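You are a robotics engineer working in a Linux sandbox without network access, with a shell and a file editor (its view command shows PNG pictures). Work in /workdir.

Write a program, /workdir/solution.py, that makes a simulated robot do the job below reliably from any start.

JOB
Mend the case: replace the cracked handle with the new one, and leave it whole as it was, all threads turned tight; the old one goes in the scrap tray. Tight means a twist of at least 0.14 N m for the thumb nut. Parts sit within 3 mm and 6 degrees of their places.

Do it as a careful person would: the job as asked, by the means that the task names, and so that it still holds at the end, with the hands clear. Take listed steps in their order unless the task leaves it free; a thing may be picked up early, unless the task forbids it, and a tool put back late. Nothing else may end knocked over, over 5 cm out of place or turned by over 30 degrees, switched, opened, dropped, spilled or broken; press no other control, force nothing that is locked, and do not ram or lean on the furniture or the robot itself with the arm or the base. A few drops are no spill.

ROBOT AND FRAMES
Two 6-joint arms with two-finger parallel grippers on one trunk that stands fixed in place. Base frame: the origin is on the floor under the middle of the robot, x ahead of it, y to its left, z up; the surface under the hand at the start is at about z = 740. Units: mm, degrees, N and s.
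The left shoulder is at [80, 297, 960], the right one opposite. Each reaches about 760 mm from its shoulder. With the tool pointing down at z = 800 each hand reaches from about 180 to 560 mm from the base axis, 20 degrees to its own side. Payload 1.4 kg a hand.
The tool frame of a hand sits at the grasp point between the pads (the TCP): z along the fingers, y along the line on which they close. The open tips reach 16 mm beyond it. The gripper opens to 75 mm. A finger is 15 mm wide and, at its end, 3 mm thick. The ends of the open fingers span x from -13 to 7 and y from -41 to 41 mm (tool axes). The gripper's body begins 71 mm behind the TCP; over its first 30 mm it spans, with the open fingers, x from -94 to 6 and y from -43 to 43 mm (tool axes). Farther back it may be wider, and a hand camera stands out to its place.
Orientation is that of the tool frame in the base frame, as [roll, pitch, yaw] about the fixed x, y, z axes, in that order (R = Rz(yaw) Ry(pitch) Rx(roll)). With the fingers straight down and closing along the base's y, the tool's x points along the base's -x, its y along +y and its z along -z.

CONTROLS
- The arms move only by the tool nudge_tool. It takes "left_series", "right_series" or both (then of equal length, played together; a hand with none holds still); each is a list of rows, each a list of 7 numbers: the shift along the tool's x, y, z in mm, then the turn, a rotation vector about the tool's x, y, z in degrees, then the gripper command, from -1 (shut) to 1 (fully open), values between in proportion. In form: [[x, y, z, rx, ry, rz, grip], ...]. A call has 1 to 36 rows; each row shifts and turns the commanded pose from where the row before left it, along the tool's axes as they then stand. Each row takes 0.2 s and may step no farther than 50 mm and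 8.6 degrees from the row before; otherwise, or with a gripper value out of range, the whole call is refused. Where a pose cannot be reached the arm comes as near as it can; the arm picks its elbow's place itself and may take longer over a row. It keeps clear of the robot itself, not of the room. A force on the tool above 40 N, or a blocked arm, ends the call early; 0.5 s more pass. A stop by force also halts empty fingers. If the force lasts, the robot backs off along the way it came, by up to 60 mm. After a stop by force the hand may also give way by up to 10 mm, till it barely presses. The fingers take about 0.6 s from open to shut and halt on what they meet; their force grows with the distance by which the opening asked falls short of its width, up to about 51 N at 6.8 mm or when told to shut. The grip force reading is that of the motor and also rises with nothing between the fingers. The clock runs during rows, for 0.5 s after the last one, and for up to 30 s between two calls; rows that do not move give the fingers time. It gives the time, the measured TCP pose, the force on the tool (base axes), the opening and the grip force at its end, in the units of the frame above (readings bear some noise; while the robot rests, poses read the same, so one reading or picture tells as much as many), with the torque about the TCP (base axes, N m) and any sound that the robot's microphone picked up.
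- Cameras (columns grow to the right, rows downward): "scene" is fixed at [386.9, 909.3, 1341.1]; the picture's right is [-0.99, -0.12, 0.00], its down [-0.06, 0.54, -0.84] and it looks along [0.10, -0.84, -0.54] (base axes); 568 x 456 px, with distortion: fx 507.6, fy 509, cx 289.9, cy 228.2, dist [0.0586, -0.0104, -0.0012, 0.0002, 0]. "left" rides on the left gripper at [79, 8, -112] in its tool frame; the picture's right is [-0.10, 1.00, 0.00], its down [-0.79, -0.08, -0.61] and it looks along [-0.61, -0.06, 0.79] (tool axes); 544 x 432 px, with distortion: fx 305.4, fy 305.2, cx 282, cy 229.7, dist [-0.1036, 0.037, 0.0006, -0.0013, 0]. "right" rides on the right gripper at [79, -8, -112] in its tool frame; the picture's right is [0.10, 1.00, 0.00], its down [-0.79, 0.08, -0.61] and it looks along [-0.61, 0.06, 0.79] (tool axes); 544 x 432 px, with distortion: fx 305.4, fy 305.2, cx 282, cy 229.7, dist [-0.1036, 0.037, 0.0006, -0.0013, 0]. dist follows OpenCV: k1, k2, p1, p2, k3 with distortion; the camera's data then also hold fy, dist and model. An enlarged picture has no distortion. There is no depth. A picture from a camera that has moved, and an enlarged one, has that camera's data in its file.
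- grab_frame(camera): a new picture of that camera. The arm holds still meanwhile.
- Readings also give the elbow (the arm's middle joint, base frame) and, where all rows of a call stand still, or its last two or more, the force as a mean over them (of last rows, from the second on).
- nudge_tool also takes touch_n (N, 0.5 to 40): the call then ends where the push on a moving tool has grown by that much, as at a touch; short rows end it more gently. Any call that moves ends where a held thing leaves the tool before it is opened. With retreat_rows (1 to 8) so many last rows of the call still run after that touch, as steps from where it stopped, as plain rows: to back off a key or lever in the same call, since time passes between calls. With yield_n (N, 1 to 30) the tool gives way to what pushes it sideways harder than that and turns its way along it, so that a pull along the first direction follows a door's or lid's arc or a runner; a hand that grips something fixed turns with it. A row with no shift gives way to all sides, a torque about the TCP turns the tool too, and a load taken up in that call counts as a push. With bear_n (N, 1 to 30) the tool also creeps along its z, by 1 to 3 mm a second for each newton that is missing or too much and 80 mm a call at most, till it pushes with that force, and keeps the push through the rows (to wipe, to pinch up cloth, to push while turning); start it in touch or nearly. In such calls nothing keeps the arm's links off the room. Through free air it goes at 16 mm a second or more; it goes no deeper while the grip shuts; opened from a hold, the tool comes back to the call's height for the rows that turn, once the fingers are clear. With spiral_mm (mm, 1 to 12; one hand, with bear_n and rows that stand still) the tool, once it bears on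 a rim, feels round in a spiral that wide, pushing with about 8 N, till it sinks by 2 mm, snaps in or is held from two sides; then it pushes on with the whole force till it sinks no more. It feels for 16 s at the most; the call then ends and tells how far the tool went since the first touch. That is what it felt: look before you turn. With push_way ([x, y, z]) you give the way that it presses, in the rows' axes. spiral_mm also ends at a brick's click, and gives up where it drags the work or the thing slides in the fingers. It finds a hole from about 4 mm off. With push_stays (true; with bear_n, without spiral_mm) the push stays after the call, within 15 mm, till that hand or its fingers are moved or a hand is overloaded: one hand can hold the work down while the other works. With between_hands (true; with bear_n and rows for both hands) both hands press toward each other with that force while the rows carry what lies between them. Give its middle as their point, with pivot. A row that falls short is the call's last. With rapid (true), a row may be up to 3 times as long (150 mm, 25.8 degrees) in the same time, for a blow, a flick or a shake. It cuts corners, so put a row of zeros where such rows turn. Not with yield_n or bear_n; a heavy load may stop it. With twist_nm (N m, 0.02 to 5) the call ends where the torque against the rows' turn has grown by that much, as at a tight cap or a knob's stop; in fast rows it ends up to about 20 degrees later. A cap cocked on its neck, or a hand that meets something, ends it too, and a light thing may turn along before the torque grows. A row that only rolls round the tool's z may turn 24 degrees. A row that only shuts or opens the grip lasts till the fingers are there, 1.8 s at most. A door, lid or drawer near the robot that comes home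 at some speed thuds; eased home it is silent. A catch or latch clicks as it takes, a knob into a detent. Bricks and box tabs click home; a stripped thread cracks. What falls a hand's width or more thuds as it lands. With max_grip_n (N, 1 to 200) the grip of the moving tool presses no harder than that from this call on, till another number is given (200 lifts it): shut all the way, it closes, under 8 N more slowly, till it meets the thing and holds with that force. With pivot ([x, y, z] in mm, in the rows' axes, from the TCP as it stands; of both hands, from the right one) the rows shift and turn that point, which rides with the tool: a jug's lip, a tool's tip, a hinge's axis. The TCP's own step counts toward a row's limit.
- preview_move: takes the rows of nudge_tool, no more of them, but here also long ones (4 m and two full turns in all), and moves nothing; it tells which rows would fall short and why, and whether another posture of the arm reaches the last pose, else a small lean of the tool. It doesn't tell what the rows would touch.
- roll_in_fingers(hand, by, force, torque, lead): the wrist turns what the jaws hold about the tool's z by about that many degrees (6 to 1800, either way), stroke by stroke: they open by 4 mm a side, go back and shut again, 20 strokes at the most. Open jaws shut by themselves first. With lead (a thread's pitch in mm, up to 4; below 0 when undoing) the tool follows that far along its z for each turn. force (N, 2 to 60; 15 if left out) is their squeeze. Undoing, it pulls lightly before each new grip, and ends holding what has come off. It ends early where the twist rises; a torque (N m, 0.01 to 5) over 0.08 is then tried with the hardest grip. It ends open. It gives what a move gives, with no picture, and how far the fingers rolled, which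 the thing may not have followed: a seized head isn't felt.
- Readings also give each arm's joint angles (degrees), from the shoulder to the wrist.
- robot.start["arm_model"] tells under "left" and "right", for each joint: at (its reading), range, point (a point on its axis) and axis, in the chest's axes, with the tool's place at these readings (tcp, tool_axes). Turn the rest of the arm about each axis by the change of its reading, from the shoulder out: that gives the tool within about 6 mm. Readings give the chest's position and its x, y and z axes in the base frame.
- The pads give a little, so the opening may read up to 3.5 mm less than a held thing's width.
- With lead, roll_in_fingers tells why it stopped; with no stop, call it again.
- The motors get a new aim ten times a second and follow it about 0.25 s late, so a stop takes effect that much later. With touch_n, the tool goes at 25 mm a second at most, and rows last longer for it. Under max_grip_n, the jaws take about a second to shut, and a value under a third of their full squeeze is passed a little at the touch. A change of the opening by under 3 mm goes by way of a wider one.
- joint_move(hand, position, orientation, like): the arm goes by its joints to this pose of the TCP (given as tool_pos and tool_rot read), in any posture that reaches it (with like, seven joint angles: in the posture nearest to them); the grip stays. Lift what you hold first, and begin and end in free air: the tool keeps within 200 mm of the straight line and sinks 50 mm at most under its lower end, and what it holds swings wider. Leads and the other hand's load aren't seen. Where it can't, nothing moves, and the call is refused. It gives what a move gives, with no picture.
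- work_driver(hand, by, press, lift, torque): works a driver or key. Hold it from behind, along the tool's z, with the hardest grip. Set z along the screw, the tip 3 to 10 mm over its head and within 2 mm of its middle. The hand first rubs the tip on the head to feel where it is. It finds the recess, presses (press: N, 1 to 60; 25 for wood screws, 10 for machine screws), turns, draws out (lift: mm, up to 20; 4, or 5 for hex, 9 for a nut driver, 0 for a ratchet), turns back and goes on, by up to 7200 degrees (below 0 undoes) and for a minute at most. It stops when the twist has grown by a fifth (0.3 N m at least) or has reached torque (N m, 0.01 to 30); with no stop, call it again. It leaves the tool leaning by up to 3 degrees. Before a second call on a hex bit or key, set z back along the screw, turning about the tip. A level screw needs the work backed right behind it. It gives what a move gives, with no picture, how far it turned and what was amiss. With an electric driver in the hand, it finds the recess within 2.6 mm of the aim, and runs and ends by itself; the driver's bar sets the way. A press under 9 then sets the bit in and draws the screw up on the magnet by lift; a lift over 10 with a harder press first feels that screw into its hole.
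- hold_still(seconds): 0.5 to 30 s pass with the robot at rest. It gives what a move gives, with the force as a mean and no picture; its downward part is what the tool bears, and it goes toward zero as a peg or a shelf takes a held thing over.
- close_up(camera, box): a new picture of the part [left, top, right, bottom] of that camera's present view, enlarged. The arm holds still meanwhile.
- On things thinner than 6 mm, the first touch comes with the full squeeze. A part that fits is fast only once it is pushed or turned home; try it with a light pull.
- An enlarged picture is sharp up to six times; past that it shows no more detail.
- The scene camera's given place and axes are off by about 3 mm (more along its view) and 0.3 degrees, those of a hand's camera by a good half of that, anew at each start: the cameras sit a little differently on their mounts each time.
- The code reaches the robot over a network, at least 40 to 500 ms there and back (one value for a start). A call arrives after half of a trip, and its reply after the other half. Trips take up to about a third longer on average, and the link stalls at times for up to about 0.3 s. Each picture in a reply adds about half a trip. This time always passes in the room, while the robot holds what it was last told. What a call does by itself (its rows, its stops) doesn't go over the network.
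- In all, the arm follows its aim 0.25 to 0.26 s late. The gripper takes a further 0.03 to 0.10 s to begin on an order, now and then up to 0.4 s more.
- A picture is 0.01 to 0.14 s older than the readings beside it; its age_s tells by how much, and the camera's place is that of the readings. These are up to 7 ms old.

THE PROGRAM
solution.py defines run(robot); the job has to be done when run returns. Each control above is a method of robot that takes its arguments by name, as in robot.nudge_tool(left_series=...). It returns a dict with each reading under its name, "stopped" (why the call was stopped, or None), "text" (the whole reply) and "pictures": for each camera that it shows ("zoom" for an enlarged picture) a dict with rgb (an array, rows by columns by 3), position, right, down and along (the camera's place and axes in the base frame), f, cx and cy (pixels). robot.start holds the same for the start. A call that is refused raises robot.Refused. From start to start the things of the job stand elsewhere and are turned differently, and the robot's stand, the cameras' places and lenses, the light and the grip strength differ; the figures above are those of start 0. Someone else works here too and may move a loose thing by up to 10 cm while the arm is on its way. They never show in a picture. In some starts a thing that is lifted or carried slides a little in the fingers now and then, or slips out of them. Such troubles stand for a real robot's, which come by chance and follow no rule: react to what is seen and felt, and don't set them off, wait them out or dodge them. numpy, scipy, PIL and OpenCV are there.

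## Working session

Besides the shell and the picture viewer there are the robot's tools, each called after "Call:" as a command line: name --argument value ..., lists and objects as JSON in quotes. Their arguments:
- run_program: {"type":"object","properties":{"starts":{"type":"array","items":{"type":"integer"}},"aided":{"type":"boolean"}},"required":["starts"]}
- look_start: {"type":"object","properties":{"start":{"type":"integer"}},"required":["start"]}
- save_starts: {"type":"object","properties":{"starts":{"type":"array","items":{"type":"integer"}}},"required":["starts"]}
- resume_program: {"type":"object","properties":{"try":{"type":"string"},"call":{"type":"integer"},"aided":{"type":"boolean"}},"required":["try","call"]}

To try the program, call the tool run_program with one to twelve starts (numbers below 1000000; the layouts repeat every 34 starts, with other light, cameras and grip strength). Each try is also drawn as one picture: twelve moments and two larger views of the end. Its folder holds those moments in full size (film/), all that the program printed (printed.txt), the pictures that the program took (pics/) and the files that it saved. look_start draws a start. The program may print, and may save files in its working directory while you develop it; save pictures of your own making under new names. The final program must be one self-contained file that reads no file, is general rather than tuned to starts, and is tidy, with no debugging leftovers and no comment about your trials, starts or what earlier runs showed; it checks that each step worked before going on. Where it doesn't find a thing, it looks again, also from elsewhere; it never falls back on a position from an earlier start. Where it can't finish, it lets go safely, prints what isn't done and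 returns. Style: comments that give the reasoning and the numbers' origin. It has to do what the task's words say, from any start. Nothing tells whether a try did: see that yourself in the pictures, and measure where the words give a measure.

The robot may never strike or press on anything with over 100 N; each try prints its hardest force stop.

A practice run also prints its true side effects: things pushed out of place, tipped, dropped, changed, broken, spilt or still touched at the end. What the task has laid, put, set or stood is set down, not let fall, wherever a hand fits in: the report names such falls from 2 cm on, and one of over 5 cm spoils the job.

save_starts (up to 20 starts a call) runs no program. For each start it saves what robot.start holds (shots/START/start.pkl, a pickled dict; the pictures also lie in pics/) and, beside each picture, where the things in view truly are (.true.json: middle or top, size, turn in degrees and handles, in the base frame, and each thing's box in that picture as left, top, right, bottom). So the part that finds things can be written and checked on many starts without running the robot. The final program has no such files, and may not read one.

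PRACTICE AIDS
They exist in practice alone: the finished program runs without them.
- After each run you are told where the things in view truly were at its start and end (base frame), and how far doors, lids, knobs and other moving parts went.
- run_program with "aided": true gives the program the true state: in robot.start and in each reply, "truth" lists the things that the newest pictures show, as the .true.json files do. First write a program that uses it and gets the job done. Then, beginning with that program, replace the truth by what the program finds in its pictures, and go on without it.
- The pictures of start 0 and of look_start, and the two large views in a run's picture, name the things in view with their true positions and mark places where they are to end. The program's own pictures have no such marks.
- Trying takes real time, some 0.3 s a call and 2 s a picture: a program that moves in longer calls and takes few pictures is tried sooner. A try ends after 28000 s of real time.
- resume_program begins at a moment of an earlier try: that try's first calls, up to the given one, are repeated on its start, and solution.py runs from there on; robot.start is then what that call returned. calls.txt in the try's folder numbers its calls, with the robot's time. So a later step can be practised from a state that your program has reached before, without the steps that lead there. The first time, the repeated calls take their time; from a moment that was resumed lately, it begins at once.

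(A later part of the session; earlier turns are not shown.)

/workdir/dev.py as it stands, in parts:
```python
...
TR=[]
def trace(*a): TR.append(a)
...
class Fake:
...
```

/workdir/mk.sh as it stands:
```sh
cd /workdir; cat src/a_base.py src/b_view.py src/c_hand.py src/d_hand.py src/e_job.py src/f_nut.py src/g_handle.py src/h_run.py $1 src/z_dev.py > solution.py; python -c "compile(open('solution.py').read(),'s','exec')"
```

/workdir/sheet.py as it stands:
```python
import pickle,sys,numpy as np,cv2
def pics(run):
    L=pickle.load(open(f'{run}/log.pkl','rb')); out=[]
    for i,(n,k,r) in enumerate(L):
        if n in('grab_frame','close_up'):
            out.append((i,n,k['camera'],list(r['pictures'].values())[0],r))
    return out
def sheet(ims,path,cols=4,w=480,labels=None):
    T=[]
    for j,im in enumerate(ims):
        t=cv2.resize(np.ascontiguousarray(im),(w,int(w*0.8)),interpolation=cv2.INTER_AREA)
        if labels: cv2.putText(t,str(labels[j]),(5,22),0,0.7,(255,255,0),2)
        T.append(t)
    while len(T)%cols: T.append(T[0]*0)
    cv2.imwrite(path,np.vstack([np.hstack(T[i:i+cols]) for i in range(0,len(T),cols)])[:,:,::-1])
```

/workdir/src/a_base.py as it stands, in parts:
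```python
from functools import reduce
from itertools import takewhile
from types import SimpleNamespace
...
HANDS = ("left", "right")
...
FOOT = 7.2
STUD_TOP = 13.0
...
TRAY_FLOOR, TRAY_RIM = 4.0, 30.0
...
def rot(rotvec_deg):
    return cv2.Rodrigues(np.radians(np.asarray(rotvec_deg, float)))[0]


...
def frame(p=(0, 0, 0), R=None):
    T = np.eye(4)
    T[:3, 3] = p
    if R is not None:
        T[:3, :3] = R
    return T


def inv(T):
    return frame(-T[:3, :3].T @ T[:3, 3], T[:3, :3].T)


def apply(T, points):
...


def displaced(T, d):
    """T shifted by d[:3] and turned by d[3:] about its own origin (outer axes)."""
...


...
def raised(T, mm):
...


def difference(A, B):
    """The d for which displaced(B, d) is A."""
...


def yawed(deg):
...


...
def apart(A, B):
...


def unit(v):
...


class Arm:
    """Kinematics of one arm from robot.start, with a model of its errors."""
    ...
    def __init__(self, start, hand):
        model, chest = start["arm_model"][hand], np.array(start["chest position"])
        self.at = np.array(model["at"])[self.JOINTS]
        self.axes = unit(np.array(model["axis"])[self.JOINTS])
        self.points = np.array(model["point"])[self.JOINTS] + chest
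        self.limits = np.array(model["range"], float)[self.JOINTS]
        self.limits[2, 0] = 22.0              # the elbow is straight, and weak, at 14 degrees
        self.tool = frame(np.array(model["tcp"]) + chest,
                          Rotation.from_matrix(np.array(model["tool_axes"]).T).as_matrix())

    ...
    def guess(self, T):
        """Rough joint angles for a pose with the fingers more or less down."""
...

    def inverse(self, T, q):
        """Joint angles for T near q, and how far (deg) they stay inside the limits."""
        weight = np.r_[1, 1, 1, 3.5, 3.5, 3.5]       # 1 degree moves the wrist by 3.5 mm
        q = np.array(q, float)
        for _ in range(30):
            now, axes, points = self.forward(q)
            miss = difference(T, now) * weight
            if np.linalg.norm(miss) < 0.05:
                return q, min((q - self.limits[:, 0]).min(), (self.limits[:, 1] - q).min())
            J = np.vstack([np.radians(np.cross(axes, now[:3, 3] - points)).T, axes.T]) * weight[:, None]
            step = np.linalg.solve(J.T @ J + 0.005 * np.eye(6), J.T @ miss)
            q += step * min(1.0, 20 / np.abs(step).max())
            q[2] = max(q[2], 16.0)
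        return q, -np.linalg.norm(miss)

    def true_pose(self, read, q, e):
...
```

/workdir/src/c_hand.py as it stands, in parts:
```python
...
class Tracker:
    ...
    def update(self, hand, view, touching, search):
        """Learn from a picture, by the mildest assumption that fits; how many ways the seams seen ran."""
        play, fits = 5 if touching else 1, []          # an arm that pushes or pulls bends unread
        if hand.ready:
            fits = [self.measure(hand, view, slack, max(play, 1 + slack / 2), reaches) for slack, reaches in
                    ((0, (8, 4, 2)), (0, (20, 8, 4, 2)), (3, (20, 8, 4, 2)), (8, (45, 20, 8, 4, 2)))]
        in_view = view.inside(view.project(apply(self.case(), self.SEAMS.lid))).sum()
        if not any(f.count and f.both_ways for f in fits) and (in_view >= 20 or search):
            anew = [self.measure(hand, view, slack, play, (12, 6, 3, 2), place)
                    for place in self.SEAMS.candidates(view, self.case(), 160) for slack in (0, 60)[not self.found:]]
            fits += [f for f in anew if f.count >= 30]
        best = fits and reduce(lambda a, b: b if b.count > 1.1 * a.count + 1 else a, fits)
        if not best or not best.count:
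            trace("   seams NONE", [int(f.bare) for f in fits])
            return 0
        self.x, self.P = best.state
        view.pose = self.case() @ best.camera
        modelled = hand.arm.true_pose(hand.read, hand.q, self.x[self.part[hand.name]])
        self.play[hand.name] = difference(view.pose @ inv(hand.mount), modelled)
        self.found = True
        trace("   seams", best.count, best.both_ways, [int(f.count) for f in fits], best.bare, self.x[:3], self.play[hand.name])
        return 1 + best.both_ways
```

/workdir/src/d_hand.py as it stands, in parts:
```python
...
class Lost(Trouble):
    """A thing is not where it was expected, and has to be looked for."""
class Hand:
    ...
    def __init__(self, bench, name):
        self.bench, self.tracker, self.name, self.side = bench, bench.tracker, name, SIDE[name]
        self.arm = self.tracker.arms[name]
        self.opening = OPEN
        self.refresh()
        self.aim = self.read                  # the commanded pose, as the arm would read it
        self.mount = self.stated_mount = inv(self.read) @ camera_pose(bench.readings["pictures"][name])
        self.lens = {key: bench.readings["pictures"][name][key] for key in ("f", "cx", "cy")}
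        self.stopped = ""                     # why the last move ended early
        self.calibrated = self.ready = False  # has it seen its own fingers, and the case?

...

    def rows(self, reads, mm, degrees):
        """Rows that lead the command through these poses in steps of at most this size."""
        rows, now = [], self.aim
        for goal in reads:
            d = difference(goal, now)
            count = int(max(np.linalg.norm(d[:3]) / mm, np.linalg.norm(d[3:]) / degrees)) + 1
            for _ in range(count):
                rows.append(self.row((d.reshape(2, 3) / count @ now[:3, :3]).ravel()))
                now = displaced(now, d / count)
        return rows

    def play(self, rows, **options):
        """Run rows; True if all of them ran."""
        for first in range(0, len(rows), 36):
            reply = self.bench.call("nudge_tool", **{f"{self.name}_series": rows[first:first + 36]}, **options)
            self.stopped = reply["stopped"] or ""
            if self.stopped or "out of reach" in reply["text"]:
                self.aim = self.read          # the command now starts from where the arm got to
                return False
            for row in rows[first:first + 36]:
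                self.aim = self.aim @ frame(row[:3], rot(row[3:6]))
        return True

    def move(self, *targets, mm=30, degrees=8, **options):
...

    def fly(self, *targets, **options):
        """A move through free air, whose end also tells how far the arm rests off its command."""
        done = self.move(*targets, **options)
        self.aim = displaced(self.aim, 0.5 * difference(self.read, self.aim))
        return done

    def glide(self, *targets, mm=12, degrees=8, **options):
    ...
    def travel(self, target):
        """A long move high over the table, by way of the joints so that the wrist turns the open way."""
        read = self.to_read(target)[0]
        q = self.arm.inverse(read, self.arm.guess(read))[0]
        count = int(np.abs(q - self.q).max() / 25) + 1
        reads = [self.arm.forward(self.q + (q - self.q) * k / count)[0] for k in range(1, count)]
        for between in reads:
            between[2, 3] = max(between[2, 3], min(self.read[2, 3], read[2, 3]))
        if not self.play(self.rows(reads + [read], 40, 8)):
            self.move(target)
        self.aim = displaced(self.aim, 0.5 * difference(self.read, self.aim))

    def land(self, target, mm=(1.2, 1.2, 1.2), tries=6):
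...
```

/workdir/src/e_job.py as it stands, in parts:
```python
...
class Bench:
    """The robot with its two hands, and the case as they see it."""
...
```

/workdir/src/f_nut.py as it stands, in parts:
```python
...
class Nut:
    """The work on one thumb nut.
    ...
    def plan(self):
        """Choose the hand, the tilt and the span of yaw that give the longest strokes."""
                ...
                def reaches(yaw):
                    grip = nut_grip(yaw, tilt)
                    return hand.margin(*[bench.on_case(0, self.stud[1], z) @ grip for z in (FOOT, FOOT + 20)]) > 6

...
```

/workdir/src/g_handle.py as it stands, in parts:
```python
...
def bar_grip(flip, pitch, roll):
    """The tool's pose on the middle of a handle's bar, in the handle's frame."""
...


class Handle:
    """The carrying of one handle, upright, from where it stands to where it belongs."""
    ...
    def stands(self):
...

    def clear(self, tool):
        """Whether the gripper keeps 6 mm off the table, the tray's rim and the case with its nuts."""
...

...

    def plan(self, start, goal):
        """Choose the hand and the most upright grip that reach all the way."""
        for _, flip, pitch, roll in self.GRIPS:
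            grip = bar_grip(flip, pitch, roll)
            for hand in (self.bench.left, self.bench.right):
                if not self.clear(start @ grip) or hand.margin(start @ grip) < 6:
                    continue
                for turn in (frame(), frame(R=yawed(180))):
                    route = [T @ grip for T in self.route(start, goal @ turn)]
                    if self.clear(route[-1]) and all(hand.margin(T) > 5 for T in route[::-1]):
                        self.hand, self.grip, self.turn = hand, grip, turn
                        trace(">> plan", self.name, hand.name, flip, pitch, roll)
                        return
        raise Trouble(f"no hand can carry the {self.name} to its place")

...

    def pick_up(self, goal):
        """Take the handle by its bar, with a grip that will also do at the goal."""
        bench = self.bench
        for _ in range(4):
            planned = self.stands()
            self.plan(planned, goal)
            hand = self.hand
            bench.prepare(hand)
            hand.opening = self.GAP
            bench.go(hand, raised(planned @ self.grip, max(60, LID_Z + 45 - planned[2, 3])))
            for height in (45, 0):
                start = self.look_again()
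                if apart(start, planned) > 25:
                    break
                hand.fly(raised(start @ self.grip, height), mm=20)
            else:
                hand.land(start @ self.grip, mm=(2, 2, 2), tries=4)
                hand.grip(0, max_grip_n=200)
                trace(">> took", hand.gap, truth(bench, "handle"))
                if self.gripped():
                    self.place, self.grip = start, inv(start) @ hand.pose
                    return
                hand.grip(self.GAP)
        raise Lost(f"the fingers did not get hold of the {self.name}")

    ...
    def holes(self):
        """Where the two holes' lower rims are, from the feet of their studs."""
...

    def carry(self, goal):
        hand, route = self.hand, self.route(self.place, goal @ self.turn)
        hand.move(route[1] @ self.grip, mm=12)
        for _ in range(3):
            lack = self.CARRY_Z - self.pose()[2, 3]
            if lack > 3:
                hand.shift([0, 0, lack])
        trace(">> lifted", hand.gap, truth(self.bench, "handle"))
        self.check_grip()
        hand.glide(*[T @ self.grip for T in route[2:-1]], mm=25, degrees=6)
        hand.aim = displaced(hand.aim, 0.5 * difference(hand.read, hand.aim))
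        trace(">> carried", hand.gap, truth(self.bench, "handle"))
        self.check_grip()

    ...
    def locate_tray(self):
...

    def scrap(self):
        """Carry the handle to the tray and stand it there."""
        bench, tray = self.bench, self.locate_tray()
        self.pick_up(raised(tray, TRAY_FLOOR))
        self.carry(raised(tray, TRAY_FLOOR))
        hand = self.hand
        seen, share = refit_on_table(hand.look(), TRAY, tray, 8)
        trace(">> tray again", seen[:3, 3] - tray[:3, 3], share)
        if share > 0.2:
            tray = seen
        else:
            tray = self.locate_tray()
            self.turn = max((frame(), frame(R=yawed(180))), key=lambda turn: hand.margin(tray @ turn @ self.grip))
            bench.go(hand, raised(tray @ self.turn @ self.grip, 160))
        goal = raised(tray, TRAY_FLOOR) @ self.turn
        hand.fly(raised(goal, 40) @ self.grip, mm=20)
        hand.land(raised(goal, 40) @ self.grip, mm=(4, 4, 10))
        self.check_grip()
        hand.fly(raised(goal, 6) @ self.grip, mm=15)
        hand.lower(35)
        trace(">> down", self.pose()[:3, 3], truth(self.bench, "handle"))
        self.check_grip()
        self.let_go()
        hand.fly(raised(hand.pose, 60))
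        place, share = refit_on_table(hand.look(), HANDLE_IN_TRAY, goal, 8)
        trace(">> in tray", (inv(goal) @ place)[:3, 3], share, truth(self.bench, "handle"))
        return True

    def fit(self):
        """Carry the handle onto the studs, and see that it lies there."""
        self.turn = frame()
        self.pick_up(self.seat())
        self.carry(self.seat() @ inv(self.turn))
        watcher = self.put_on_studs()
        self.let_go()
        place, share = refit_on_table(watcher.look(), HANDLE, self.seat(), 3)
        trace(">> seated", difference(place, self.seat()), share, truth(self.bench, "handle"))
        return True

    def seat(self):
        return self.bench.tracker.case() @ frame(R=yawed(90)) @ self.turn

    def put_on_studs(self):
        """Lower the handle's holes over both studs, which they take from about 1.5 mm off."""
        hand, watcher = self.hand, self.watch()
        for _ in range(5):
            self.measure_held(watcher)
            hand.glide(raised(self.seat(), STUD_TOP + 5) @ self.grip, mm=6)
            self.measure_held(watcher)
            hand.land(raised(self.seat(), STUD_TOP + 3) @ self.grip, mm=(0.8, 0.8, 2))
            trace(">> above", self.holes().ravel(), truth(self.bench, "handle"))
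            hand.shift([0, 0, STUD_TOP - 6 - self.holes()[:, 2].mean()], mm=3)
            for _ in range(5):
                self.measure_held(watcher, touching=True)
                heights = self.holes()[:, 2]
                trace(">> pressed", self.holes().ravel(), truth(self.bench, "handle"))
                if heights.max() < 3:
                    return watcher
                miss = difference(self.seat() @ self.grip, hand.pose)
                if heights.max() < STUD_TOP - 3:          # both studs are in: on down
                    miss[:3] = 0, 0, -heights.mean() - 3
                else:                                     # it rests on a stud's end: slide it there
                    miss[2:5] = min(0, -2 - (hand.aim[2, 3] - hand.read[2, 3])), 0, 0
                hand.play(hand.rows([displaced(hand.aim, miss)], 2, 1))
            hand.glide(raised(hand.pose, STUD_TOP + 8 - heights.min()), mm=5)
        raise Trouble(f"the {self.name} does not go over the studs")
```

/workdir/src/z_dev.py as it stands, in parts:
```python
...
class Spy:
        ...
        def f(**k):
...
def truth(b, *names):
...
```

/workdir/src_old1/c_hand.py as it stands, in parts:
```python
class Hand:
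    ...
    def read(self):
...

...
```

```bash
cd /workdir && cat > t21.py <<'E'
import pickle,sys,numpy as np
exec(open('src/a_base.py').read())
np.set_printoptions(suppress=True, precision=1, linewidth=220)
L=pickle.load(open(f'runs/{sys.argv[1]}/log.pkl','rb'))
S=L[0][2]
def rd(r,h): return frame(r[h+'_tool_pos'],Rotation.from_euler('xyz',r[h+'_tool_rot'],degrees=True).as_matrix())
aim={h:rd(S,h) for h in HANDS}; arm={h:Arm(S,h) for h in HANDS}
for i in range(1,int(sys.argv[3])):
    n,k,r=L[i]
    if n!='nudge_tool': continue
    h='left' if 'left_series' in k else 'right'
    rows=np.array(k[h+'_series'])
    for row in rows: aim[h]=aim[h]@frame(row[:3],rot(row[3:6]))
    note=''
    if r['stopped'] or 'out of reach' in r['text']: aim[h]=rd(r,h); note='RESET'
    q=np.array(r[h+'_joint angles'])[[0,1,3,4,5,6]]
    if i>=int(sys.argv[2]):
        qa,m=arm[h].inverse(aim[h],q)
        print(i,h[0],'aim-read',difference(aim[h],rd(r,h)),'q',q,'qaim-q',qa-q,round(m,1),note)
E
python t21.py 017_start37 196 245; echo; python t21.py 017_start46 218 245
```

```text
197 l aim-read [ 2.1 -0.5 -2.8  0.  -0.1  0.1] q [ 19.3  26.7 116.7  24.   94.6  25.4] qaim-q [ 0.   0.7 -0.3 -0.4  0.   0.2] 58.6 
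198 l aim-read [ 2.5 -2.7 -6.2 -0.3 -0.3  0.1] q [ 19.3  26.9 116.8  23.9  94.6  25.4] qaim-q [ 0.2  1.2 -0.2 -1.4 -0.1  0.4] 58.4 
199 l aim-read [ 3.  -4.8 -8.8 -0.5 -0.4  0. ] q [ 19.3  27.  116.9  23.7  94.7  25.5] qaim-q [ 0.4  1.6 -0.1 -2.2 -0.3  0.5] 58.2 
200 l aim-read [ 4.1 -8.4 -1.9 -1.2 -0.7 -0.2] q [ 19.2  28.4 117.5  21.8  94.9  25.5] qaim-q [ 0.7  0.7 -0.6 -1.1 -0.7  0.7] 58.1 
201 l aim-read [  5.8 -11.7   3.5  -2.   -1.   -0.4] q [ 19.4  28.7 117.5  21.7  95.2  25.7] qaim-q [ 0.8 -0.1 -0.8 -0.6 -1.4  0.6] 58.3 
202 l aim-read [ 4.5 -1.5  3.5 -0.7 -0.2  0.6] q [ 20.5  28.7 117.6  20.5  94.4  25.9] qaim-q [-0.3 -0.1 -0.9  0.6 -0.6  0.4] 58.3 
203 l aim-read [ 3.4 -0.1  8.2 -0.  -0.5 -0.1] q [ 20.3  15.8 105.4  46.2  94.4  26. ] qaim-q [-0.1 -0.3 -1.5  1.2  0.1 -0.2] 40.6 
204 l aim-read [ 4.   0.5  9.  -0.1 -0.7 -0. ] q [ 20.4  15.5 104.2  47.8  94.4  26.1] qaim-q [-0.2 -0.4 -1.6  1.3  0.1 -0.3] 38.9 
205 l aim-read [ 3.5 -0.9  7.3 -0.3 -0.2 -0.3] q [ 38.9  54.2  41.4  74.3  81.9 -51.4] qaim-q [-0.2  1.8 -5.1  3.  -0.2 -0.5] 10.7 
206 r aim-read [ 2.   0.4  3.5  0.1 -0.5 -0. ] q [ 36.7  -3.1 102.   54.5  92.7   1.5] qaim-q [-0.   0.1 -0.8  0.3  0.3 -0.1] 33.2 
209 l aim-read [-4.2  7.1 -1.9  1.9  2.4  0.3] q [ 38.6  60.1  30.2  77.9  80.  -51.2] qaim-q [ -0.3   5.4 -10.4   8.1  -0.    0. ] -2.2 
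212 l aim-read [-1.1  5.8  4.4  1.   1.4  0.2] q [ 38.7  60.7  31.9  78.9  80.4 -51.1] qaim-q [-0.5  3.5 -7.8  6.1 -0.2 -0.2] 2.1 
213 l aim-read [-3.5  8.1  6.3  1.2  1.5  0. ] q [ 38.6  61.   31.2  78.8  80.3 -51.1] qaim-q [-0.5  1.5 -4.3  4.8 -0.1 -0.4] 4.4 
214 l aim-read [-1.2  7.1  7.9  0.7  0.7 -0.1] q [ 38.6  60.3  32.5  79.2  80.3 -51.1] qaim-q [-0.5  0.6 -3.1  3.5  0.  -0.6] 5.3 
215 l aim-read [ 4.   3.3  8.7 -0.2 -0.4  0.2] q [ 38.6  58.8  35.1  78.8  80.3 -51.5] qaim-q [-0.5  0.9 -3.7  2.5  0.1 -0.3] 6.7 
216 l aim-read [3.6 3.8 3.  0.2 0.1 0.4] q [ 38.5  58.4  34.5  78.1  80.4 -51.5] qaim-q [-0.5  1.3 -3.2  2.1  0.1 -0.2] 7.8 
217 l aim-read [ 4.7  2.7  8.1 -0.1 -0.4  0.2] q [ 38.5  58.6  36.1  76.9  80.3 -51.3] qaim-q [-0.5  1.4 -4.7  2.9  0.2 -0.3] 8.2 
218 l aim-read [ 5.8  3.3  2.8  0.1 -0.2  0.3] q [ 38.6  57.5  38.2  75.5  80.3 -51.2] qaim-q [-0.6  1.8 -4.2  2.4  0.2 -0.4] 10.1 
221 l aim-read [5.2 3.  4.5 0.3 0.  0. ] q [ 38.2  60.5  33.1  77.3  80.3 -51.3] qaim-q [-0.6  3.8 -8.4  5.   0.1 -0.6] 2.7 
224 l aim-read [-31.5  30.  -22.1   8.3   9.5  -1.2] q [ 37.1  64.7  22.8  73.2  77.5 -50.6] qaim-q [-0.2 11.7 -6.8 22.6  0.7 -1.6] -86.1 
227 l aim-read [-45.8  33.6 -15.5   8.9  12.7  -0.5] q [ 38.3  45.9  60.1  51.7  79.4 -49.9] qaim-q [-0.   2.8 -3.6 16.3 -1.  -0.3] 20.0 
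230 l aim-read [-32.5  27.3   0.1   6.6   9.2  -1.2] q [ 40.   42.8  68.1  50.4  79.7 -47.3] qaim-q [-0.3  1.5 -3.7 13.9 -1.1 -1.4] 23.7 
233 l aim-read [-31.5  28.5  -5.2   6.9   8.6  -1.7] q [ 40.2  42.8  68.5  50.1  79.9 -47.4] qaim-q [-0.2  1.3 -2.2 12.2 -0.7 -1.8] 25.7 
234 l aim-read [-27.1  24.   -3.7   6.2   8.7  -1.1] q [ 40.6  30.8  87.6  32.1  81.2 -46.4] qaim-q [-0.5  1.1 -4.  13.7 -1.4 -1.2] 42.2 
237 l aim-read [-12.8  27.3  -6.    7.    5.7  -1.2] q [ 38.9  38.3  74.1  39.3  78.5 -47.5] qaim-q [-1.1  2.3 -5.  12.   0.8 -2.9] 36.7 
240 l aim-read [-15.7  29.9 -15.1   7.4   5.9  -1.1] q [ 38.8  38.9  74.   38.3  78.2 -47.5] qaim-q [-1.   2.1 -2.8 10.6  1.1 -2.9] 39.1 
243 l aim-read [ -5.3  38.7 -15.8   9.    4.4  -1.5] q [ 37.7  39.4  72.9  39.3  75.5 -48.3] qaim-q [-1.9  2.8 -3.9 11.1  2.8 -5. ] 37.6 

218 l aim-read [-2.8 -1.5 -2.4  0.7  0.5  0.3] q [ 2.5 47.4 82.7 37.  92.8 -3.6] qaim-q [0.5 0.2 0.2 0.1 0.9 0.5] 50.9 
219 l aim-read [-2.4 -1.7 -2.2  0.7  0.4  0.3] q [ 2.6 47.4 82.7 37.1 92.9 -3.7] qaim-q [0.4 0.2 0.2 0.  0.8 0.6] 50.9 
220 l aim-read [ 0.6 -1.4  5.3  0.4 -0.5  0.2] q [ 2.7 40.2 67.5 60.5 92.9 -3.6] qaim-q [ 0.3 -0.4 -0.4  0.3  0.6  0.5] 27.2 
221 l aim-read [-0.7 -1.9  4.3  0.4 -0.3  0.2] q [ 2.6 40.2 65.6 62.1 92.9 -3.6] qaim-q [ 0.4 -0.5 -0.1  0.3  0.6  0.5] 25.6 
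222 l aim-read [-3.  -1.8 -4.8  0.5  0.9 -0.2] q [ 30.4  60.2  27.8  80.2  83.  -55.8] qaim-q [ 0.3  1.2 -1.3  1.   0.1  0.1] 4.5 
223 r aim-read [ 1.4  4.1 -8.6 -1.4  1.1 -0.1] q [37.5 10.7 86.3 54.2 88.4  3.2] qaim-q [ 0.5  2.3 -1.4  0.8  0.6  0.4] 33.0 
226 l aim-read [-5.1 -1.  -4.1  0.8  1.8 -0. ] q [ 30.6  62.4  26.6  79.5  83.  -55.6] qaim-q [ 0.3  4.  -7.2  5.  -0.2  0.3] -2.6 
229 l aim-read [-16.8   6.2  -7.5   2.3   4.8   0.2] q [ 30.5  63.6  23.6  78.4  82.4 -55.9] qaim-q [ 0.2  6.3 -7.6 10.4 -0.3  0.5] -23.8 
230 l aim-read [ -6.9   0.3 -12.2   1.    2.2   0.2] q [ 30.5  62.3  27.8  78.4  82.2 -55.9] qaim-q [ 0.2  1.4 -0.1  1.1 -0.1  0.5] 5.7 
233 l aim-read [ -6.3   1.5 -11.8   0.9   2.5   0.6] q [ 30.6  58.6  35.   74.7  82.4 -56. ] qaim-q [ 0.   2.1 -1.5  1.9 -0.3  0.7] 11.4 
236 l aim-read [-5.1  0.4 -8.7  0.6  2.   1. ] q [ 30.3  57.8  37.1  74.   82.4 -56.1] qaim-q [ 0.2  1.6 -1.1  1.4 -0.3  1.1] 12.6 
239 l aim-read [ -5.4  -0.4 -10.    0.2   2.1   0.9] q [ 30.1  58.   39.   72.3  82.  -55.6] qaim-q [ 0.   1.5 -0.7  1.  -0.7  1.1] 14.7 
242 l aim-read [-4.6  0.1 -6.6  0.2  2.   1. ] q [ 30.2  58.2  38.9  72.5  82.  -55.6] qaim-q [-0.1  1.5 -1.7  1.7 -0.7  1.1] 13.8 
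243 l aim-read [-4.2 -1.  -5.6  0.2  1.7  0.9] q [ 30.1  58.2  39.1  72.5  81.8 -55.6] qaim-q [ 0.   1.5 -1.9  1.7 -0.5  1.1] 13.8 
244 l aim-read [-32.   14.  -14.6   4.6   9.2   0.2] q [ 30.   63.2  19.1  78.6  81.8 -55.2] qaim-q [  0.1  -1.4 146.2 144.4  -0.5   0.8] -366.6 
```

```bash
cd /workdir && python t21.py 017_start46 290 460 | awk 'NR%3==0 || /RESET/' | cut -c1-170 | head -50; ls shots; cat dev.py | head -50
```

```text
293 l aim-read [-1.3 -1.2  1.9  0.2 -0.4  0.4] q [ 16.5  49.3  59.4  71.2  98.5 101.4] qaim-q [ 0.3 -0.7  0.8 -0.4  0.3  0.7] 15.9 
296 l aim-read [-0.8 -0.5 -4.8  0.2 -0.1 -0.1] q [ 19.5  48.7  59.2  71.5  78.5 -95.6] qaim-q [ 0.1  0.1  1.  -1.   0.2  0.1] 17.5 
300 l aim-read [-2.9 -2.1 -4.1  0.2  0.3  0.5] q [ 16.3  49.4  58.2  71.5  98.4 101.1] qaim-q [ 0.4 -0.1  1.1 -0.6  0.2  0.8] 16.1 
304 l aim-read [-2.3 -2.4  2.1  0.  -0.5  0.1] q [ 16.4  48.9  59.7  70.6  98.7 101.4] qaim-q [ 0.4 -1.1  1.4 -0.8  0.2  0.5] 16.1 
308 l aim-read [-1.  -1.2  3.4  0.3 -0.9  0.4] q [ 16.4  49.7  59.8  70.8  98.3 101.2] qaim-q [ 0.3 -1.2  1.3 -0.9  0.5  0.8] 16.0 
311 l aim-read [-3.2 -0.5 -6.1  0.3  0.2  0.5] q [ 16.4  49.8  57.3  72.1  98.4 101. ] qaim-q [ 0.2 -0.4  2.1 -1.4  0.1  0.7] 16.3 
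315 l aim-read [-2.8 -1.7 -0.1 -0.  -0.2  0.4] q [ 16.3  48.4  60.1  70.1  98.9 101.4] qaim-q [ 0.4 -0.9  1.6 -0.9  0.1  0.7] 15.9 
319 l aim-read [-2.4 -0.3  0.1  0.3 -0.5  0.6] q [ 16.4  49.8  59.2  70.8  98.4 101.2] qaim-q [ 0.4 -1.2  2.1 -1.2  0.5  0.9] 15.9 
321 l aim-read [0. 0. 0. 0. 0. 0.] q [ 19.5  49.6  58.6  68.4  78.7 -76.1] qaim-q [ 0.1  0.  -0.   0.   0.1  0. ] 19.6 RESET
322 l aim-read [ 0.1  1.  -2.8  0.2  0.1  0.1] q [16.8 48.3 60.1 63.8 97.3 61. ] qaim-q [-0.1  0.2  0.2 -0.3  0.2  0.1] 24.5 
327 l aim-read [0. 0. 0. 0. 0. 0.] q [16.9 48.2 60.7 63.3 97.3 60.2] qaim-q [ 0.  0. -0. -0.  0.  0.] 24.7 RESET
328 l aim-read [0. 0. 0. 0. 0. 0.] q [16.7 48.3 60.7 63.2 97.2 59.7] qaim-q [ 0.   0.1 -0.2  0.1 -0.  -0. ] 24.7 RESET
330 l aim-read [ 0.2 -0.5  3.7 -0.1 -0.1 -0.3] q [16.7 48.  56.1 68.2 97.2 59.9] qaim-q [ 0.   0.  -0.9  0.7 -0.  -0.2] 19.1 
333 r aim-read [-0.5  1.9 -8.1 -1.   1.   0. ] q [30.2 34.4 71.4 50.8 87.7  2.6] qaim-q [ 0.4  1.8 -1.4  1.1  0.5  0.2] 36.1 
339 r aim-read [ -4.   -1.1 -11.3  -1.4   1.7  -0.2] q [29.9 37.3 83.7 35.1 87.6  2.2] qaim-q [ 0.3  1.8 -0.7  1.1  0.6  0.3] 51.8 
343 r aim-read [-2.4  1.3 -2.3 -0.7  0.7 -0. ] q [29.8 37.  80.  40.5 88.   2.3] qaim-q [ 0.4  0.7 -0.8  1.   0.3  0.3] 46.5 
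348 r aim-read [-2.8  0.6 -3.  -0.5  1.2  0.1] q [ 23.9  62.   35.1  77.   63.  -71.8] qaim-q [ 0.1  1.6 -2.6  2.1  0.   0.1] 8.9 
351 r aim-read [-2.5 -0.6 -3.1 -1.5  0.7  0.2] q [ 30.8  63.5  32.6  78.6 109.8  72.3] qaim-q [ 0.4  2.2 -3.6  2.8  0.9  0.2] 6.6 
356 r aim-read [ -4.   -0.4 -11.3  -0.9   1.6   0.2] q [ 23.8  61.3  36.5  75.7  63.1 -71.7] qaim-q [ 0.2  2.  -1.3  1.3  0.2 -0.1] 11.0 
360 r aim-read [ -4.3   0.  -11.5  -0.9   1.6  -0.1] q [ 23.7  61.4  36.7  75.6  62.9 -72. ] qaim-q [ 0.2  1.5 -0.3  0.5  0.2  0.4] 11.9 
365 r aim-read [-3.3 -1.  -9.6 -1.8  1.2 -0.2] q [ 30.7  61.5  37.2  75.3 109.6  71.9] qaim-q [ 0.4  2.7 -3.1  2.5  1.   0.6] 10.2 
369 r aim-read [ -4.6  -0.4 -12.   -0.8   1.7   0.1] q [ 23.7  61.3  37.   75.2  63.  -71.7] qaim-q [ 0.2  1.5 -0.3  0.6  0.1  0.1] 12.2 
374 r aim-read [ -2.5  -1.7 -11.1  -2.1   0.9  -0.3] q [ 30.7  61.6  36.8  75.6 109.3  71.8] qaim-q [ 0.5  2.6 -2.4  2.   1.3  0.7] 10.4 
378 r aim-read [ -4.8   0.9 -12.2  -0.9   1.5  -0.2] q [ 23.5  61.9  36.1  75.9  62.8 -72.2] qaim-q [ 0.3  1.   0.7 -0.2  0.3  0.5] 12.3 
383 r aim-read [ -5.8   1.3 -12.9  -1.1   1.6   0.3] q [ 23.4  61.6  37.1  75.2  62.4 -72.2] qaim-q [ 0.6  1.1  0.7 -0.1  0.4  0.3] 12.9 
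387 r aim-read [ -3.2  -0.7 -11.2  -1.9   0.9  -0.3] q [ 30.6  61.7  37.1  75.3 109.4  71.7] qaim-q [ 0.6  2.4 -2.   1.7  1.3  0.8] 11.0 
391 r aim-read [-6.   2.7 -6.2 -0.9  1.1 -0.1] q [ 23.4  61.5  38.2  74.4  62.3 -72.4] qaim-q [ 0.7  0.4  0.7 -0.1  0.4  0.8] 13.7 
394 r aim-read [ -4.3  -0.1 -10.5  -2.    0.8  -0.1] q [ 30.5  62.1  36.5  75.6 109.4  71.8] qaim-q [ 0.7  2.  -1.4  1.4  1.3  0.6] 11.0 
398 r aim-read [ -5.4   0.4 -12.5  -1.    1.7  -0.1] q [ 23.5  61.9  36.5  75.4  62.8 -72.2] qaim-q [ 0.3  1.1  0.6 -0.1  0.2  0.5] 12.7 
402 r aim-read [-4.3 -0.9 -9.9 -2.   0.8 -0.7] q [ 30.6  62.3  36.3  75.4 109.3  71.2] qaim-q [ 0.6  1.8 -1.   1.4  1.4  1.2] 11.2 
406 r aim-read [ -6.1   0.6 -12.1  -1.1   1.7   0.1] q [ 24.5  51.1  57.7  54.   69.4 -41.8] qaim-q [0.4 1.2 0.2 0.5 0.5 0.2] 33.5 
411 r aim-read [ -3.8  -1.2 -11.   -1.7   0.9  -0.7] q [27.2 46.6 66.9 43.3 86.9  2.4] qaim-q [0.5 1.1 0.1 0.3 1.5 0.6] 44.4 
415 r aim-read [-5.6  0.9 -9.9 -0.8  1.3  0.1] q [ 23.4  61.7  37.9  74.3  62.4 -72.3] qaim-q [ 0.5  0.5  1.1 -0.2  0.4  0.4] 13.9 
416 r aim-read [0. 0. 0. 0. 0. 0.] q [ 23.9  54.7  50.7  62.8  65.7 -55.5] qaim-q [ 0.   0.1 -0.  -0.  -0.   0.1] 25.2 RESET
419 r aim-read [ 0.2 -0.1  7.5 -0.3 -0.9 -0.3] q [ 24.7  50.9  58.9  53.   68.8 -42.1] qaim-q [ 0.2 -1.1  0.3 -0.   0.8  0.2] 35.0 
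423 r aim-read [0. 0. 0. 0. 0. 0.] q [27.1 46.5 67.  43.1 84.5 -3.9] qaim-q [-0.   0.  -0.1  0.   0.   0. ] 44.9 RESET
424 r aim-read [0. 0. 0. 0. 0. 0.] q [27.1 46.4 67.3 42.7 84.7 -3.6] qaim-q [ 0.   0.  -0.1  0.1 -0.  -0.1] 45.2 RESET
426 r aim-read [ 1.4  1.1  6.1  0.3 -0.5  0.1] q [27.1 45.8 63.6 47.6 84.8 -3.6] qaim-q [ 0.  -0.3 -0.8  0.4 -0.1 -0.1] 40.0 
429 l aim-read [ 0.2  0.5  3.6 -0.2  0.1 -0.6] q [18.  49.8 43.5 74.4 88.9  3.2] qaim-q [-0.1  0.6 -1.9  1.4 -0.3 -0.7] 12.2 
435 l aim-read [ 1.   1.7  3.9 -0.  -0.2 -0.1] q [16.6 48.9 60.2 63.5 97.2 61. ] qaim-q [-0.2 -0.3 -0.3  0.4  0.1 -0.2] 24.1 
438 l aim-read [0. 0. 0. 0. 0. 0.] q [16.8 48.9 60.3 63.3 97.1 60.3] qaim-q [-0.   0.1 -0.1  0.   0.   0. ] 24.7 RESET
439 l aim-read [0. 0. 0. 0. 0. 0.] q [16.6 48.9 60.3 63.2 97.  59.9] qaim-q [ 0.   0.1 -0.1  0.1 -0.  -0. ] 24.7 RESET
442 l aim-read [-1.3  1.  -2.3  0.1  0.3 -0. ] q [16.5 50.1 43.6 78.4 97.  59.8] qaim-q [ 0.  -0.2  1.  -0.4  0.1 -0. ] 10.0 
0
1
10
11
12
13
14
15
16
17
18
19
2
20
21
22
23
24
25
26
27
28
29
3
30
31
32
33
4
5
6
7
8
9
from sheet import *
import time,json
from scipy.optimize import least_squares
TR=[]
def trace(*a): TR.append(a)
for f in ('a_base','b_view','c_hand','d_hand','e_job','f_nut','g_handle'): exec(open(f'/workdir/src/{f}.py').read())
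np.set_printoptions(suppress=True,precision=2,linewidth=200)
def readpose(r,h): return frame(r[h+'_tool_pos'],Rotation.from_euler('xyz',r[h+'_tool_rot'],degrees=True).as_matrix())
class Fake:
    def __init__(s,st): s.start=st
def replay(run,upto=10**9):
    """yield (idx, hand, view, job) for each picture, with the tracker following"""
    L=pickle.load(open(run+'/log.pkl','rb')); j=Bench(Fake(L[0][2])); cal=set()
    for i,(n,k,r) in enumerate(L[:upto]):
        if i==0: continue
        j.readings.update(r)
        if n!='close_up': j.left.refresh(); j.right.refresh()
        if n=='close_up' and k['camera']!='scene':
            h=getattr(j,k['camera']); j.call=lambda *a,**kk: r
            if k['box']==[150,130,410,338] and not h.calibrated: h.calibrated=h.calibrate(); continue
            if k['box']==[0,0,544,432]:
                v=h.look(search=not h.ready); h.ready=h.ready or v.seams==2
            else: v=h.picture(); v.seams=None
            yield i,h,v,j
def draw(v,model,cam,col=(255,0,0),im=None,g=0.6,up=1):
    if im is None: im=cv2.resize((255*(v.rgb/255)**g).astype(np.uint8),None,fx=up,fy=up,interpolation=cv2.INTER_CUBIC)
    for p in (v.project(model.outline(cam[:3,3],2)[0],cam)+.5)*up-.5:
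        if np.abs(p).max()<5000: cv2.circle(im,tuple(int(round(c*16)) for c in p),20,col,-1,cv2.LINE_AA,4)
    return imTraceback (most recent call last):
  File "/workdir/t21.py", line 9, in <module>
    n,k,r=L[i]
          ~^^^
IndexError: list index out of range
```

```bash
cd /workdir && python - <<'E'
import re
def sub(f,a,b,n=1):
    s=open(f).read(); assert s.count(a)>=1,(f,a); assert n!=1 or s.count(a)==1,(f,a,s.count(a)); open(f,'w').write(s.replace(a,b))
A='src/a_base.py'
sub(A,'''        self.limits[2, 0] = 22.0              # the elbow is straight, and weak, at 14 degrees
''','')
sub(A,'''        """Joint angles for T near q, and how far (deg) they stay inside the limits."""''','''        """Joint angles for T near q, and their margin (below 0 where T is out of reach)."""''')
sub(A,'''                return q, min((q - self.limits[:, 0]).min(), (self.limits[:, 1] - q).min())
''','''                return q, self.margin(q)
''')
sub(A,'''        return q, -np.linalg.norm(miss)
''','''        return q, min(self.margin(q), -np.linalg.norm(miss))

    def margin(self, q):
        """Degrees left to the joints' ends, or mm left to the full stretch, whichever is less.

        Upper arm and forearm, 516 mm in all, are in line at an elbow angle of 14 degrees.
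        In the last 3 degrees and 5 mm the arm no longer keeps to its command.
        """
        stretch = 516 * (1 - np.cos(np.radians(q[2] - 14) / 2))
        return min((q - self.limits[:, 0]).min() - 3, (self.limits[:, 1] - q).min() - 3, stretch - 5)
''')
D='src/d_hand.py'
sub(D,'''        self.aim = self.read                  # the commanded pose, as the arm would read it
''','''        self.aim = self.read                  # the commanded pose, as the arm would read it ...
        self.trim = np.zeros(6)               # ... after this has been added against sag and friction
''')
sub(D,'''    def rows(self, reads, mm, degrees):
        """Rows that lead the command through these poses in steps of at most this size."""
        rows, now = [], self.aim
        for goal in reads:
''','''    def reachable(self, read):
        """The pose, tipped away from the shoulder just enough for the arm not to be overstretched."""
        x, y = unit(read[:2, 3] - self.arm.points[0, :2])
        for tilt in np.arange(0, 30, 0.5):
            tipped = displaced(read, np.r_[0, 0, 0, tilt * y, -tilt * x, 0])
            command = displaced(tipped, self.trim)
            q, margin = self.arm.inverse(command, self.arm.guess(command))
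            if margin > 0 or q[2] > 50:       # with the elbow well bent, the stretch is not the limit
                if tilt: trace("   TIPPED", tilt)
                return tipped
        return read

    def rows(self, reads, mm, degrees):
        """Rows that lead the command through these poses in steps of at most this size."""
        rows, now = [], self.aim
        for goal in map(self.reachable, reads):
''')
sub(D,'''                self.aim = self.read          # the command now starts from where the arm got to
''','''                self.aim, self.trim = self.read, np.zeros(6)      # the command starts anew from here
''')
sub(D,'''    def fly(self, *targets, **options):
        """A move through free air, whose end also tells how far the arm rests off its command."""
        done = self.move(*targets, **options)
        self.aim = displaced(self.aim, 0.5 * difference(self.read, self.aim))
        return done
''','''    def retrim(self):
        """After a move through free air: allow for half of what the arm rests off its aim."""
        half = 0.5 * difference(self.aim, self.read)
        self.aim, self.trim = displaced(self.aim, -half), self.trim + half

    def fly(self, *targets, **options):
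        self.move(*targets, **options)
        self.retrim()
''')
sub(D,'''            self.move(target)
        self.aim = displaced(self.aim, 0.5 * difference(self.read, self.aim))
''','''            self.move(target)
        self.retrim()
''')
sub('src/g_handle.py','''        hand.aim = displaced(hand.aim, 0.5 * difference(hand.read, hand.aim))
''','''        hand.retrim()
''')
E
grep -n "fly(" src/*.py | grep -E "if|=|return"; cat > t22.py <<'E'
from dev import *
import glob
st=pickle.load(open('shots/0/start.pkl','rb'))
cases=sorted({tuple(np.round([t for t in json.load(open(glob.glob(f'shots/{n}/**/*scene*.true.json',recursive=True)[0])) if t['name']=='cracked handle'][0]['centre'][:2])) for n in range(34)}) if 0 else None
print(glob.glob('shots/0/**',recursive=True))
print(open(glob.glob('shots/0/**/*scene*.true.json',recursive=True)[0]).read()[:600])
E
python t22.py
```

```text
src/f_nut.py:129:                hand.fly(self.tool(seen, turn), mm=8)
src/f_nut.py:242:        hand.fly(self.carrying(spot + [0, 0, 7], 0.5), mm=8)
src/g_handle.py:103:                hand.fly(raised(start @ self.grip, height), mm=20)
src/g_handle.py:193:        hand.fly(raised(goal, 40) @ self.grip, mm=20)
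src/g_handle.py:196:        hand.fly(raised(goal, 6) @ self.grip, mm=15)
['shots/0/', 'shots/0/start.pkl', 'shots/0/pics', 'shots/0/pics/000_scene.png', 'shots/0/pics/000_left.json', 'shots/0/pics/000_left.png', 'shots/0/pics/000_scene.json', 'shots/0/pics/000_scene.true.json', 'shots/0/pics/000_right.true.json', 'shots/0/pics/000_right.png', 'shots/0/pics/000_left.true.json', 'shots/0/pics/000_right.json']
{"time_s": 0.0, "things": [{"name": "handle", "centre": [548.0, 412.0, 765.0], "size": [232.0, 28.0, 52.0], "yaw": 152.0, "tilt": 0, "foot_top_z": [739.0, 790.0], "box": [163, 343, 288, 425]}, {"name": "thumb nut", "centre": [515.0, 250.0, 853.0], "size": [20.0, 20.0, 14.0], "yaw": -90.0, "tilt": 0, "foot_top_z": [846.0, 860.0], "box": [254, 252, 266, 265]}, {"name": "thumb nut", "centre": [515.0, 50.0, 853.0], "size": [20.0, 20.0, 14.0], "yaw": -90.0, "tilt": 0, "foot_top_z": [846.0, 860.0], "box": [272, 194, 283, 205]}, {"name": "cracked handle", "centre": [515.0, 150.0, 865.0], "size": [232
```

```bash
cd /workdir && cat > t22.py <<'E'
from dev import *
import glob,time
def T(n,name):
    for c in ('scene','left','right'):
        for t in json.load(open(f'shots/{n}/pics/000_{c}.true.json'))['things']:
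            if t['name']==name: return t
done=set()
for n in range(34):
    st=pickle.load(open(f'shots/{n}/start.pkl','rb'))
    b=Bench(Fake(st)); c=T(n,'cracked handle')['centre']; h=T(n,'handle')
    b.tracker.x[:3]=c[0],c[1],0
    out=[]; t0=time.time()
    if tuple(c) not in done:
        done.add(tuple(c))
        for s in (1,-1):
            N=Nut(b,s)
            try: N.plan(); out.append((N.hand.name[0],N.tilt,N.span))
            except Trouble: out.append(None)
        H=Handle(b,'o',None); TR.clear()
        try: H.plan(H.seat(),frame([c[0]-50,c[1]-245,744])); out.append(TR[-1][2:])
        except Trouble: out.append(None)
    H=Handle(b,'n',None); TR.clear()
    try: H.plan(frame([*h['centre'][:2],740],yawed(h['yaw'])),H.seat()); r=TR[-1][2:]
    except Trouble: r=None
    print(n,c[:2],h['centre'][:2],h['yaw'],r,out,round(time.time()-t0,1))
E
python - <<'E'
def sub(f,a,b):
    s=open(f).read(); assert s.count(a)==1,(f,a,s.count(a)); open(f,'w').write(s.replace(a,b))
sub('/workdir/src/f_nut.py',"for z in (FOOT, FOOT + 20)]) > 6","for z in (FOOT, FOOT + 20)]) > 3")
sub('/workdir/src/g_handle.py','''        for _, flip, pitch, roll in self.GRIPS:
            grip = bar_grip(flip, pitch, roll)
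            for hand in (self.bench.left, self.bench.right):
                if not self.clear(start @ grip) or hand.margin(start @ grip) < 6:
                    continue
                for turn in (frame(), frame(R=yawed(180))):
                    route = [T @ grip for T in self.route(start, goal @ turn)]
                    if self.clear(route[-1]) and all(hand.margin(T) > 5 for T in route[::-1]):
''','''        for margin, (_, flip, pitch, roll) in product((14, 3), self.GRIPS):      # a bent arm moves more finely
            grip = bar_grip(flip, pitch, roll)
            for hand in (self.bench.left, self.bench.right):
                if not self.clear(start @ grip) or hand.margin(start @ grip) < margin:
                    continue
                for turn in (frame(), frame(R=yawed(180))):
                    route = [T @ grip for T in self.route(start, goal @ turn)]
                    if self.clear(route[-1]) and all(hand.margin(T) > margin for T in route[::-1]):
''')
sub('/workdir/src/a_base.py','from itertools import takewhile','from itertools import product, takewhile')
E
python t22.py
```

```text
0 [515.0, 150.0] [548.0, 412.0] 152.0 ('left', 180, 15, 5) [('l', 10, 200), ('l', 25, 140), ('left', 180, 40, 0)] 2.8
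1 [415.0, 150.0] [385.0, 408.0] -11.0 ('left', 0, 5, 0) [('l', 10, 200), ('l', 10, 200), ('left', 180, 15, -5)] 2.0
2 [415.0, 0.0] [432.0, 291.0] 4.0 ('left', 0, 5, 5) [('l', 10, 200), ('r', 10, 200), ('right', 0, 5, -5)] 1.6
3 [465.0, 0.0] [391.0, 186.0] -173.0 ('left', 180, 20, 0) [('l', 10, 200), ('r', 10, 200), ('right', 0, 15, -5)] 1.8
4 [465.0, 50.0] [417.0, 334.0] 4.0 ('left', 0, 10, 5) [('l', 10, 200), ('r', 10, 200), ('right', 0, 25, -5)] 2.3
5 [415.0, 50.0] [464.0, 292.0] -149.0 ('left', 180, 10, 0) [('l', 10, 200), ('r', 10, 200), ('right', 0, 15, -5)] 2.0
6 [515.0, 150.0] [470.0, 377.0] 16.0 ('left', 0, 10, 5) [] 0.2
7 [415.0, -50.0] [438.0, 227.0] -16.0 ('left', 0, 15, 5) [('l', 10, 200), ('r', 10, 200), ('right', 0, 10, 0)] 2.0
8 [465.0, -50.0] [452.0, 229.0] -164.0 ('left', 180, 25, 5) [('l', 10, 200), ('r', 10, 200), ('right', 0, 10, -5)] 2.7
9 [415.0, 50.0] [319.0, 311.0] 157.0 ('left', 180, 5, 0) [] 0.0
10 [465.0, 100.0] [501.0, 294.0] -8.0 ('left', 0, 10, 0) [('l', 10, 200), ('r', 20, 160), ('right', 0, 35, -5)] 2.6
11 [415.0, -50.0] [435.0, 172.0] -3.0 ('left', 0, 15, 5) [] 0.3
12 [515.0, 50.0] [516.0, 292.0] -8.0 ('left', 0, 20, 5) [('l', 10, 200), ('r', 25, 140), ('right', 0, 40, -5)] 3.1
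13 [415.0, 100.0] [429.0, 344.0] 160.0 ('left', 180, 5, 0) [('l', 10, 200), ('r', 10, 200), ('right', 0, 25, -5)] 2.5
14 [515.0, 100.0] [517.0, 345.0] 139.0 ('left', 180, 15, 5) [('l', 10, 200), ('r', 30, 100), ('right', 0, 45, -5)] 4.5
15 [415.0, 0.0] [304.0, 194.0] -11.0 ('left', 0, 15, 0) [] 0.1
16 [465.0, 100.0] [456.0, 365.0] 169.0 ('left', 180, 10, 0) [] 0.1
17 [415.0, 0.0] [329.0, 263.0] 18.0 ('left', 0, 5, 5) [] 0.1
18 [465.0, 100.0] [400.0, 324.0] -12.0 ('left', 0, 10, 0) [] 0.1
19 [465.0, 50.0] [486.0, 282.0] -164.0 ('left', 180, 10, 5) [] 0.2
20 [415.0, 50.0] [439.0, 264.0] -161.0 ('left', 180, 5, 5) [] 0.1
21 [515.0, 50.0] [515.0, 303.0] 7.0 ('left', 0, 20, 5) [] 0.6
22 [465.0, 100.0] [364.0, 315.0] 5.0 ('left', 0, 10, 0) [] 0.1
23 [515.0, 100.0] [494.0, 320.0] 8.0 ('left', 0, 15, 5) [] 0.3
24 [415.0, -50.0] [296.0, 197.0] 165.0 ('left', 180, 15, 5) [] 0.4
25 [415.0, 100.0] [439.0, 380.0] -168.0 ('left', 180, 5, 0) [] 0.0
26 [515.0, 100.0] [411.0, 348.0] -160.0 ('left', 180, 15, 5) [] 0.3
27 [415.0, 50.0] [293.0, 249.0] -14.0 ('left', 0, 10, 0) [] 0.0
28 [465.0, 150.0] [446.0, 429.0] -5.0 ('left', 0, 5, 0) [('l', 10, 200), ('l', 10, 200), ('left', 180, 25, -5)] 2.3
29 [465.0, -50.0] [461.0, 211.0] 15.0 ('left', 0, 25, 5) [] 1.0
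30 [415.0, -50.0] [348.0, 170.0] 158.0 ('left', 180, 15, 5) [] 0.2
31 [465.0, 100.0] [369.0, 372.0] 21.0 ('left', 0, 10, 0) [] 0.1
32 [415.0, 50.0] [396.0, 277.0] -16.0 ('left', 0, 10, 0) [] 0.1
33 [415.0, 150.0] [313.0, 406.0] -1.0 ('left', 0, 5, 0) [] 0.0
```

```bash
cd /workdir && python - <<'E'
def sub(f,a,b):
    s=open(f).read(); assert s.count(a)==1,(f,a,s.count(a)); open(f,'w').write(s.replace(a,b))
G='src/g_handle.py'
sub(G,'''    def plan(self, start, goal):
        """Choose the hand and the most upright grip that reach all the way."""
        for margin, (_, flip, pitch, roll) in product((14, 3), self.GRIPS):      # a bent arm moves more finely
''','''    def plan(self, start, goal, wanted):
        """Choose the hand and the most upright grip that reach all the way, if possible with the wanted margin."""
        for margin, (_, flip, pitch, roll) in product((wanted, 1), self.GRIPS):
''')
sub(G,'''    def pick_up(self, goal):''','''    def pick_up(self, goal, margin):''')
sub(G,'''self.plan(planned, goal)''','''self.plan(planned, goal, margin)''')
sub(G,'''self.pick_up(raised(tray, TRAY_FLOOR))''','''self.pick_up(raised(tray, TRAY_FLOOR), 5)''')
sub(G,'''        self.pick_up(self.seat())
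''','''        self.pick_up(self.seat(), 14)         # a well bent arm moves more finely
''')
sub(G,'''        trace(">> seated", difference(place, self.seat()), share, truth(self.bench, "handle"))
        return True
''','''        trace(">> seated", difference(place, self.seat()), share, truth(self.bench, "handle"))
        self.place = self.seat()
        if share < 0.4 or apart(place, self.seat()) > 3:
            raise Lost(f"the {self.name} is not seen on the studs")
''')
sub(G,'''                heights = self.holes()[:, 2]
''','''                heights, aside = self.holes()[:, 2], np.linalg.norm(self.holes()[:, :2], axis=1).max()
''')
sub(G,'''                if heights.max() < 3:
                    return watcher
''','''                if aside > 3.5 and heights.min() < STUD_TOP - 3:
                    break                                 # it has gone down beside a stud
                if heights.max() < 3:
                    return watcher
''')
sub(G,'''        trace(">> in tray", (inv(goal) @ place)[:3, 3], share, truth(self.bench, "handle"))
        return True
''','''        trace(">> in tray", (inv(goal) @ place)[:3, 3], share, truth(self.bench, "handle"))
        self.place = goal
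        if share < 0.25 or not self.lies_in(tray, place):
            raise Lost(f"the {self.name} is not seen in the tray")
''')
sub(G,'''    def scrap(self):
        """Carry the handle to the tray and stand it there."""
        bench, tray = self.bench, self.locate_tray()
''','''    @staticmethod
    def lies_in(tray, place):
        """Whether both ends of a handle are inside the tray's rim."""
        ends = apply(inv(tray) @ place, [[108, 0, 0], [-108, 0, 0]])
        return (np.abs(ends[:, :2]) < [135, 52]).all()

    def scrap(self):
        """Carry the handle to the tray and stand it there."""
        bench, tray = self.bench, self.locate_tray()
        if self.lies_in(tray, self.stands()):
            return
''')
C='src/c_hand.py'
sub(C,'''        if not any(f.count and f.both_ways for f in fits) and (in_view >= 20 or search):''',
'''        if not any(f.count > 0.4 * in_view and f.both_ways for f in fits) and (in_view >= 20 or search):''')
E
sh mk.sh
```

```text
(no output)
```

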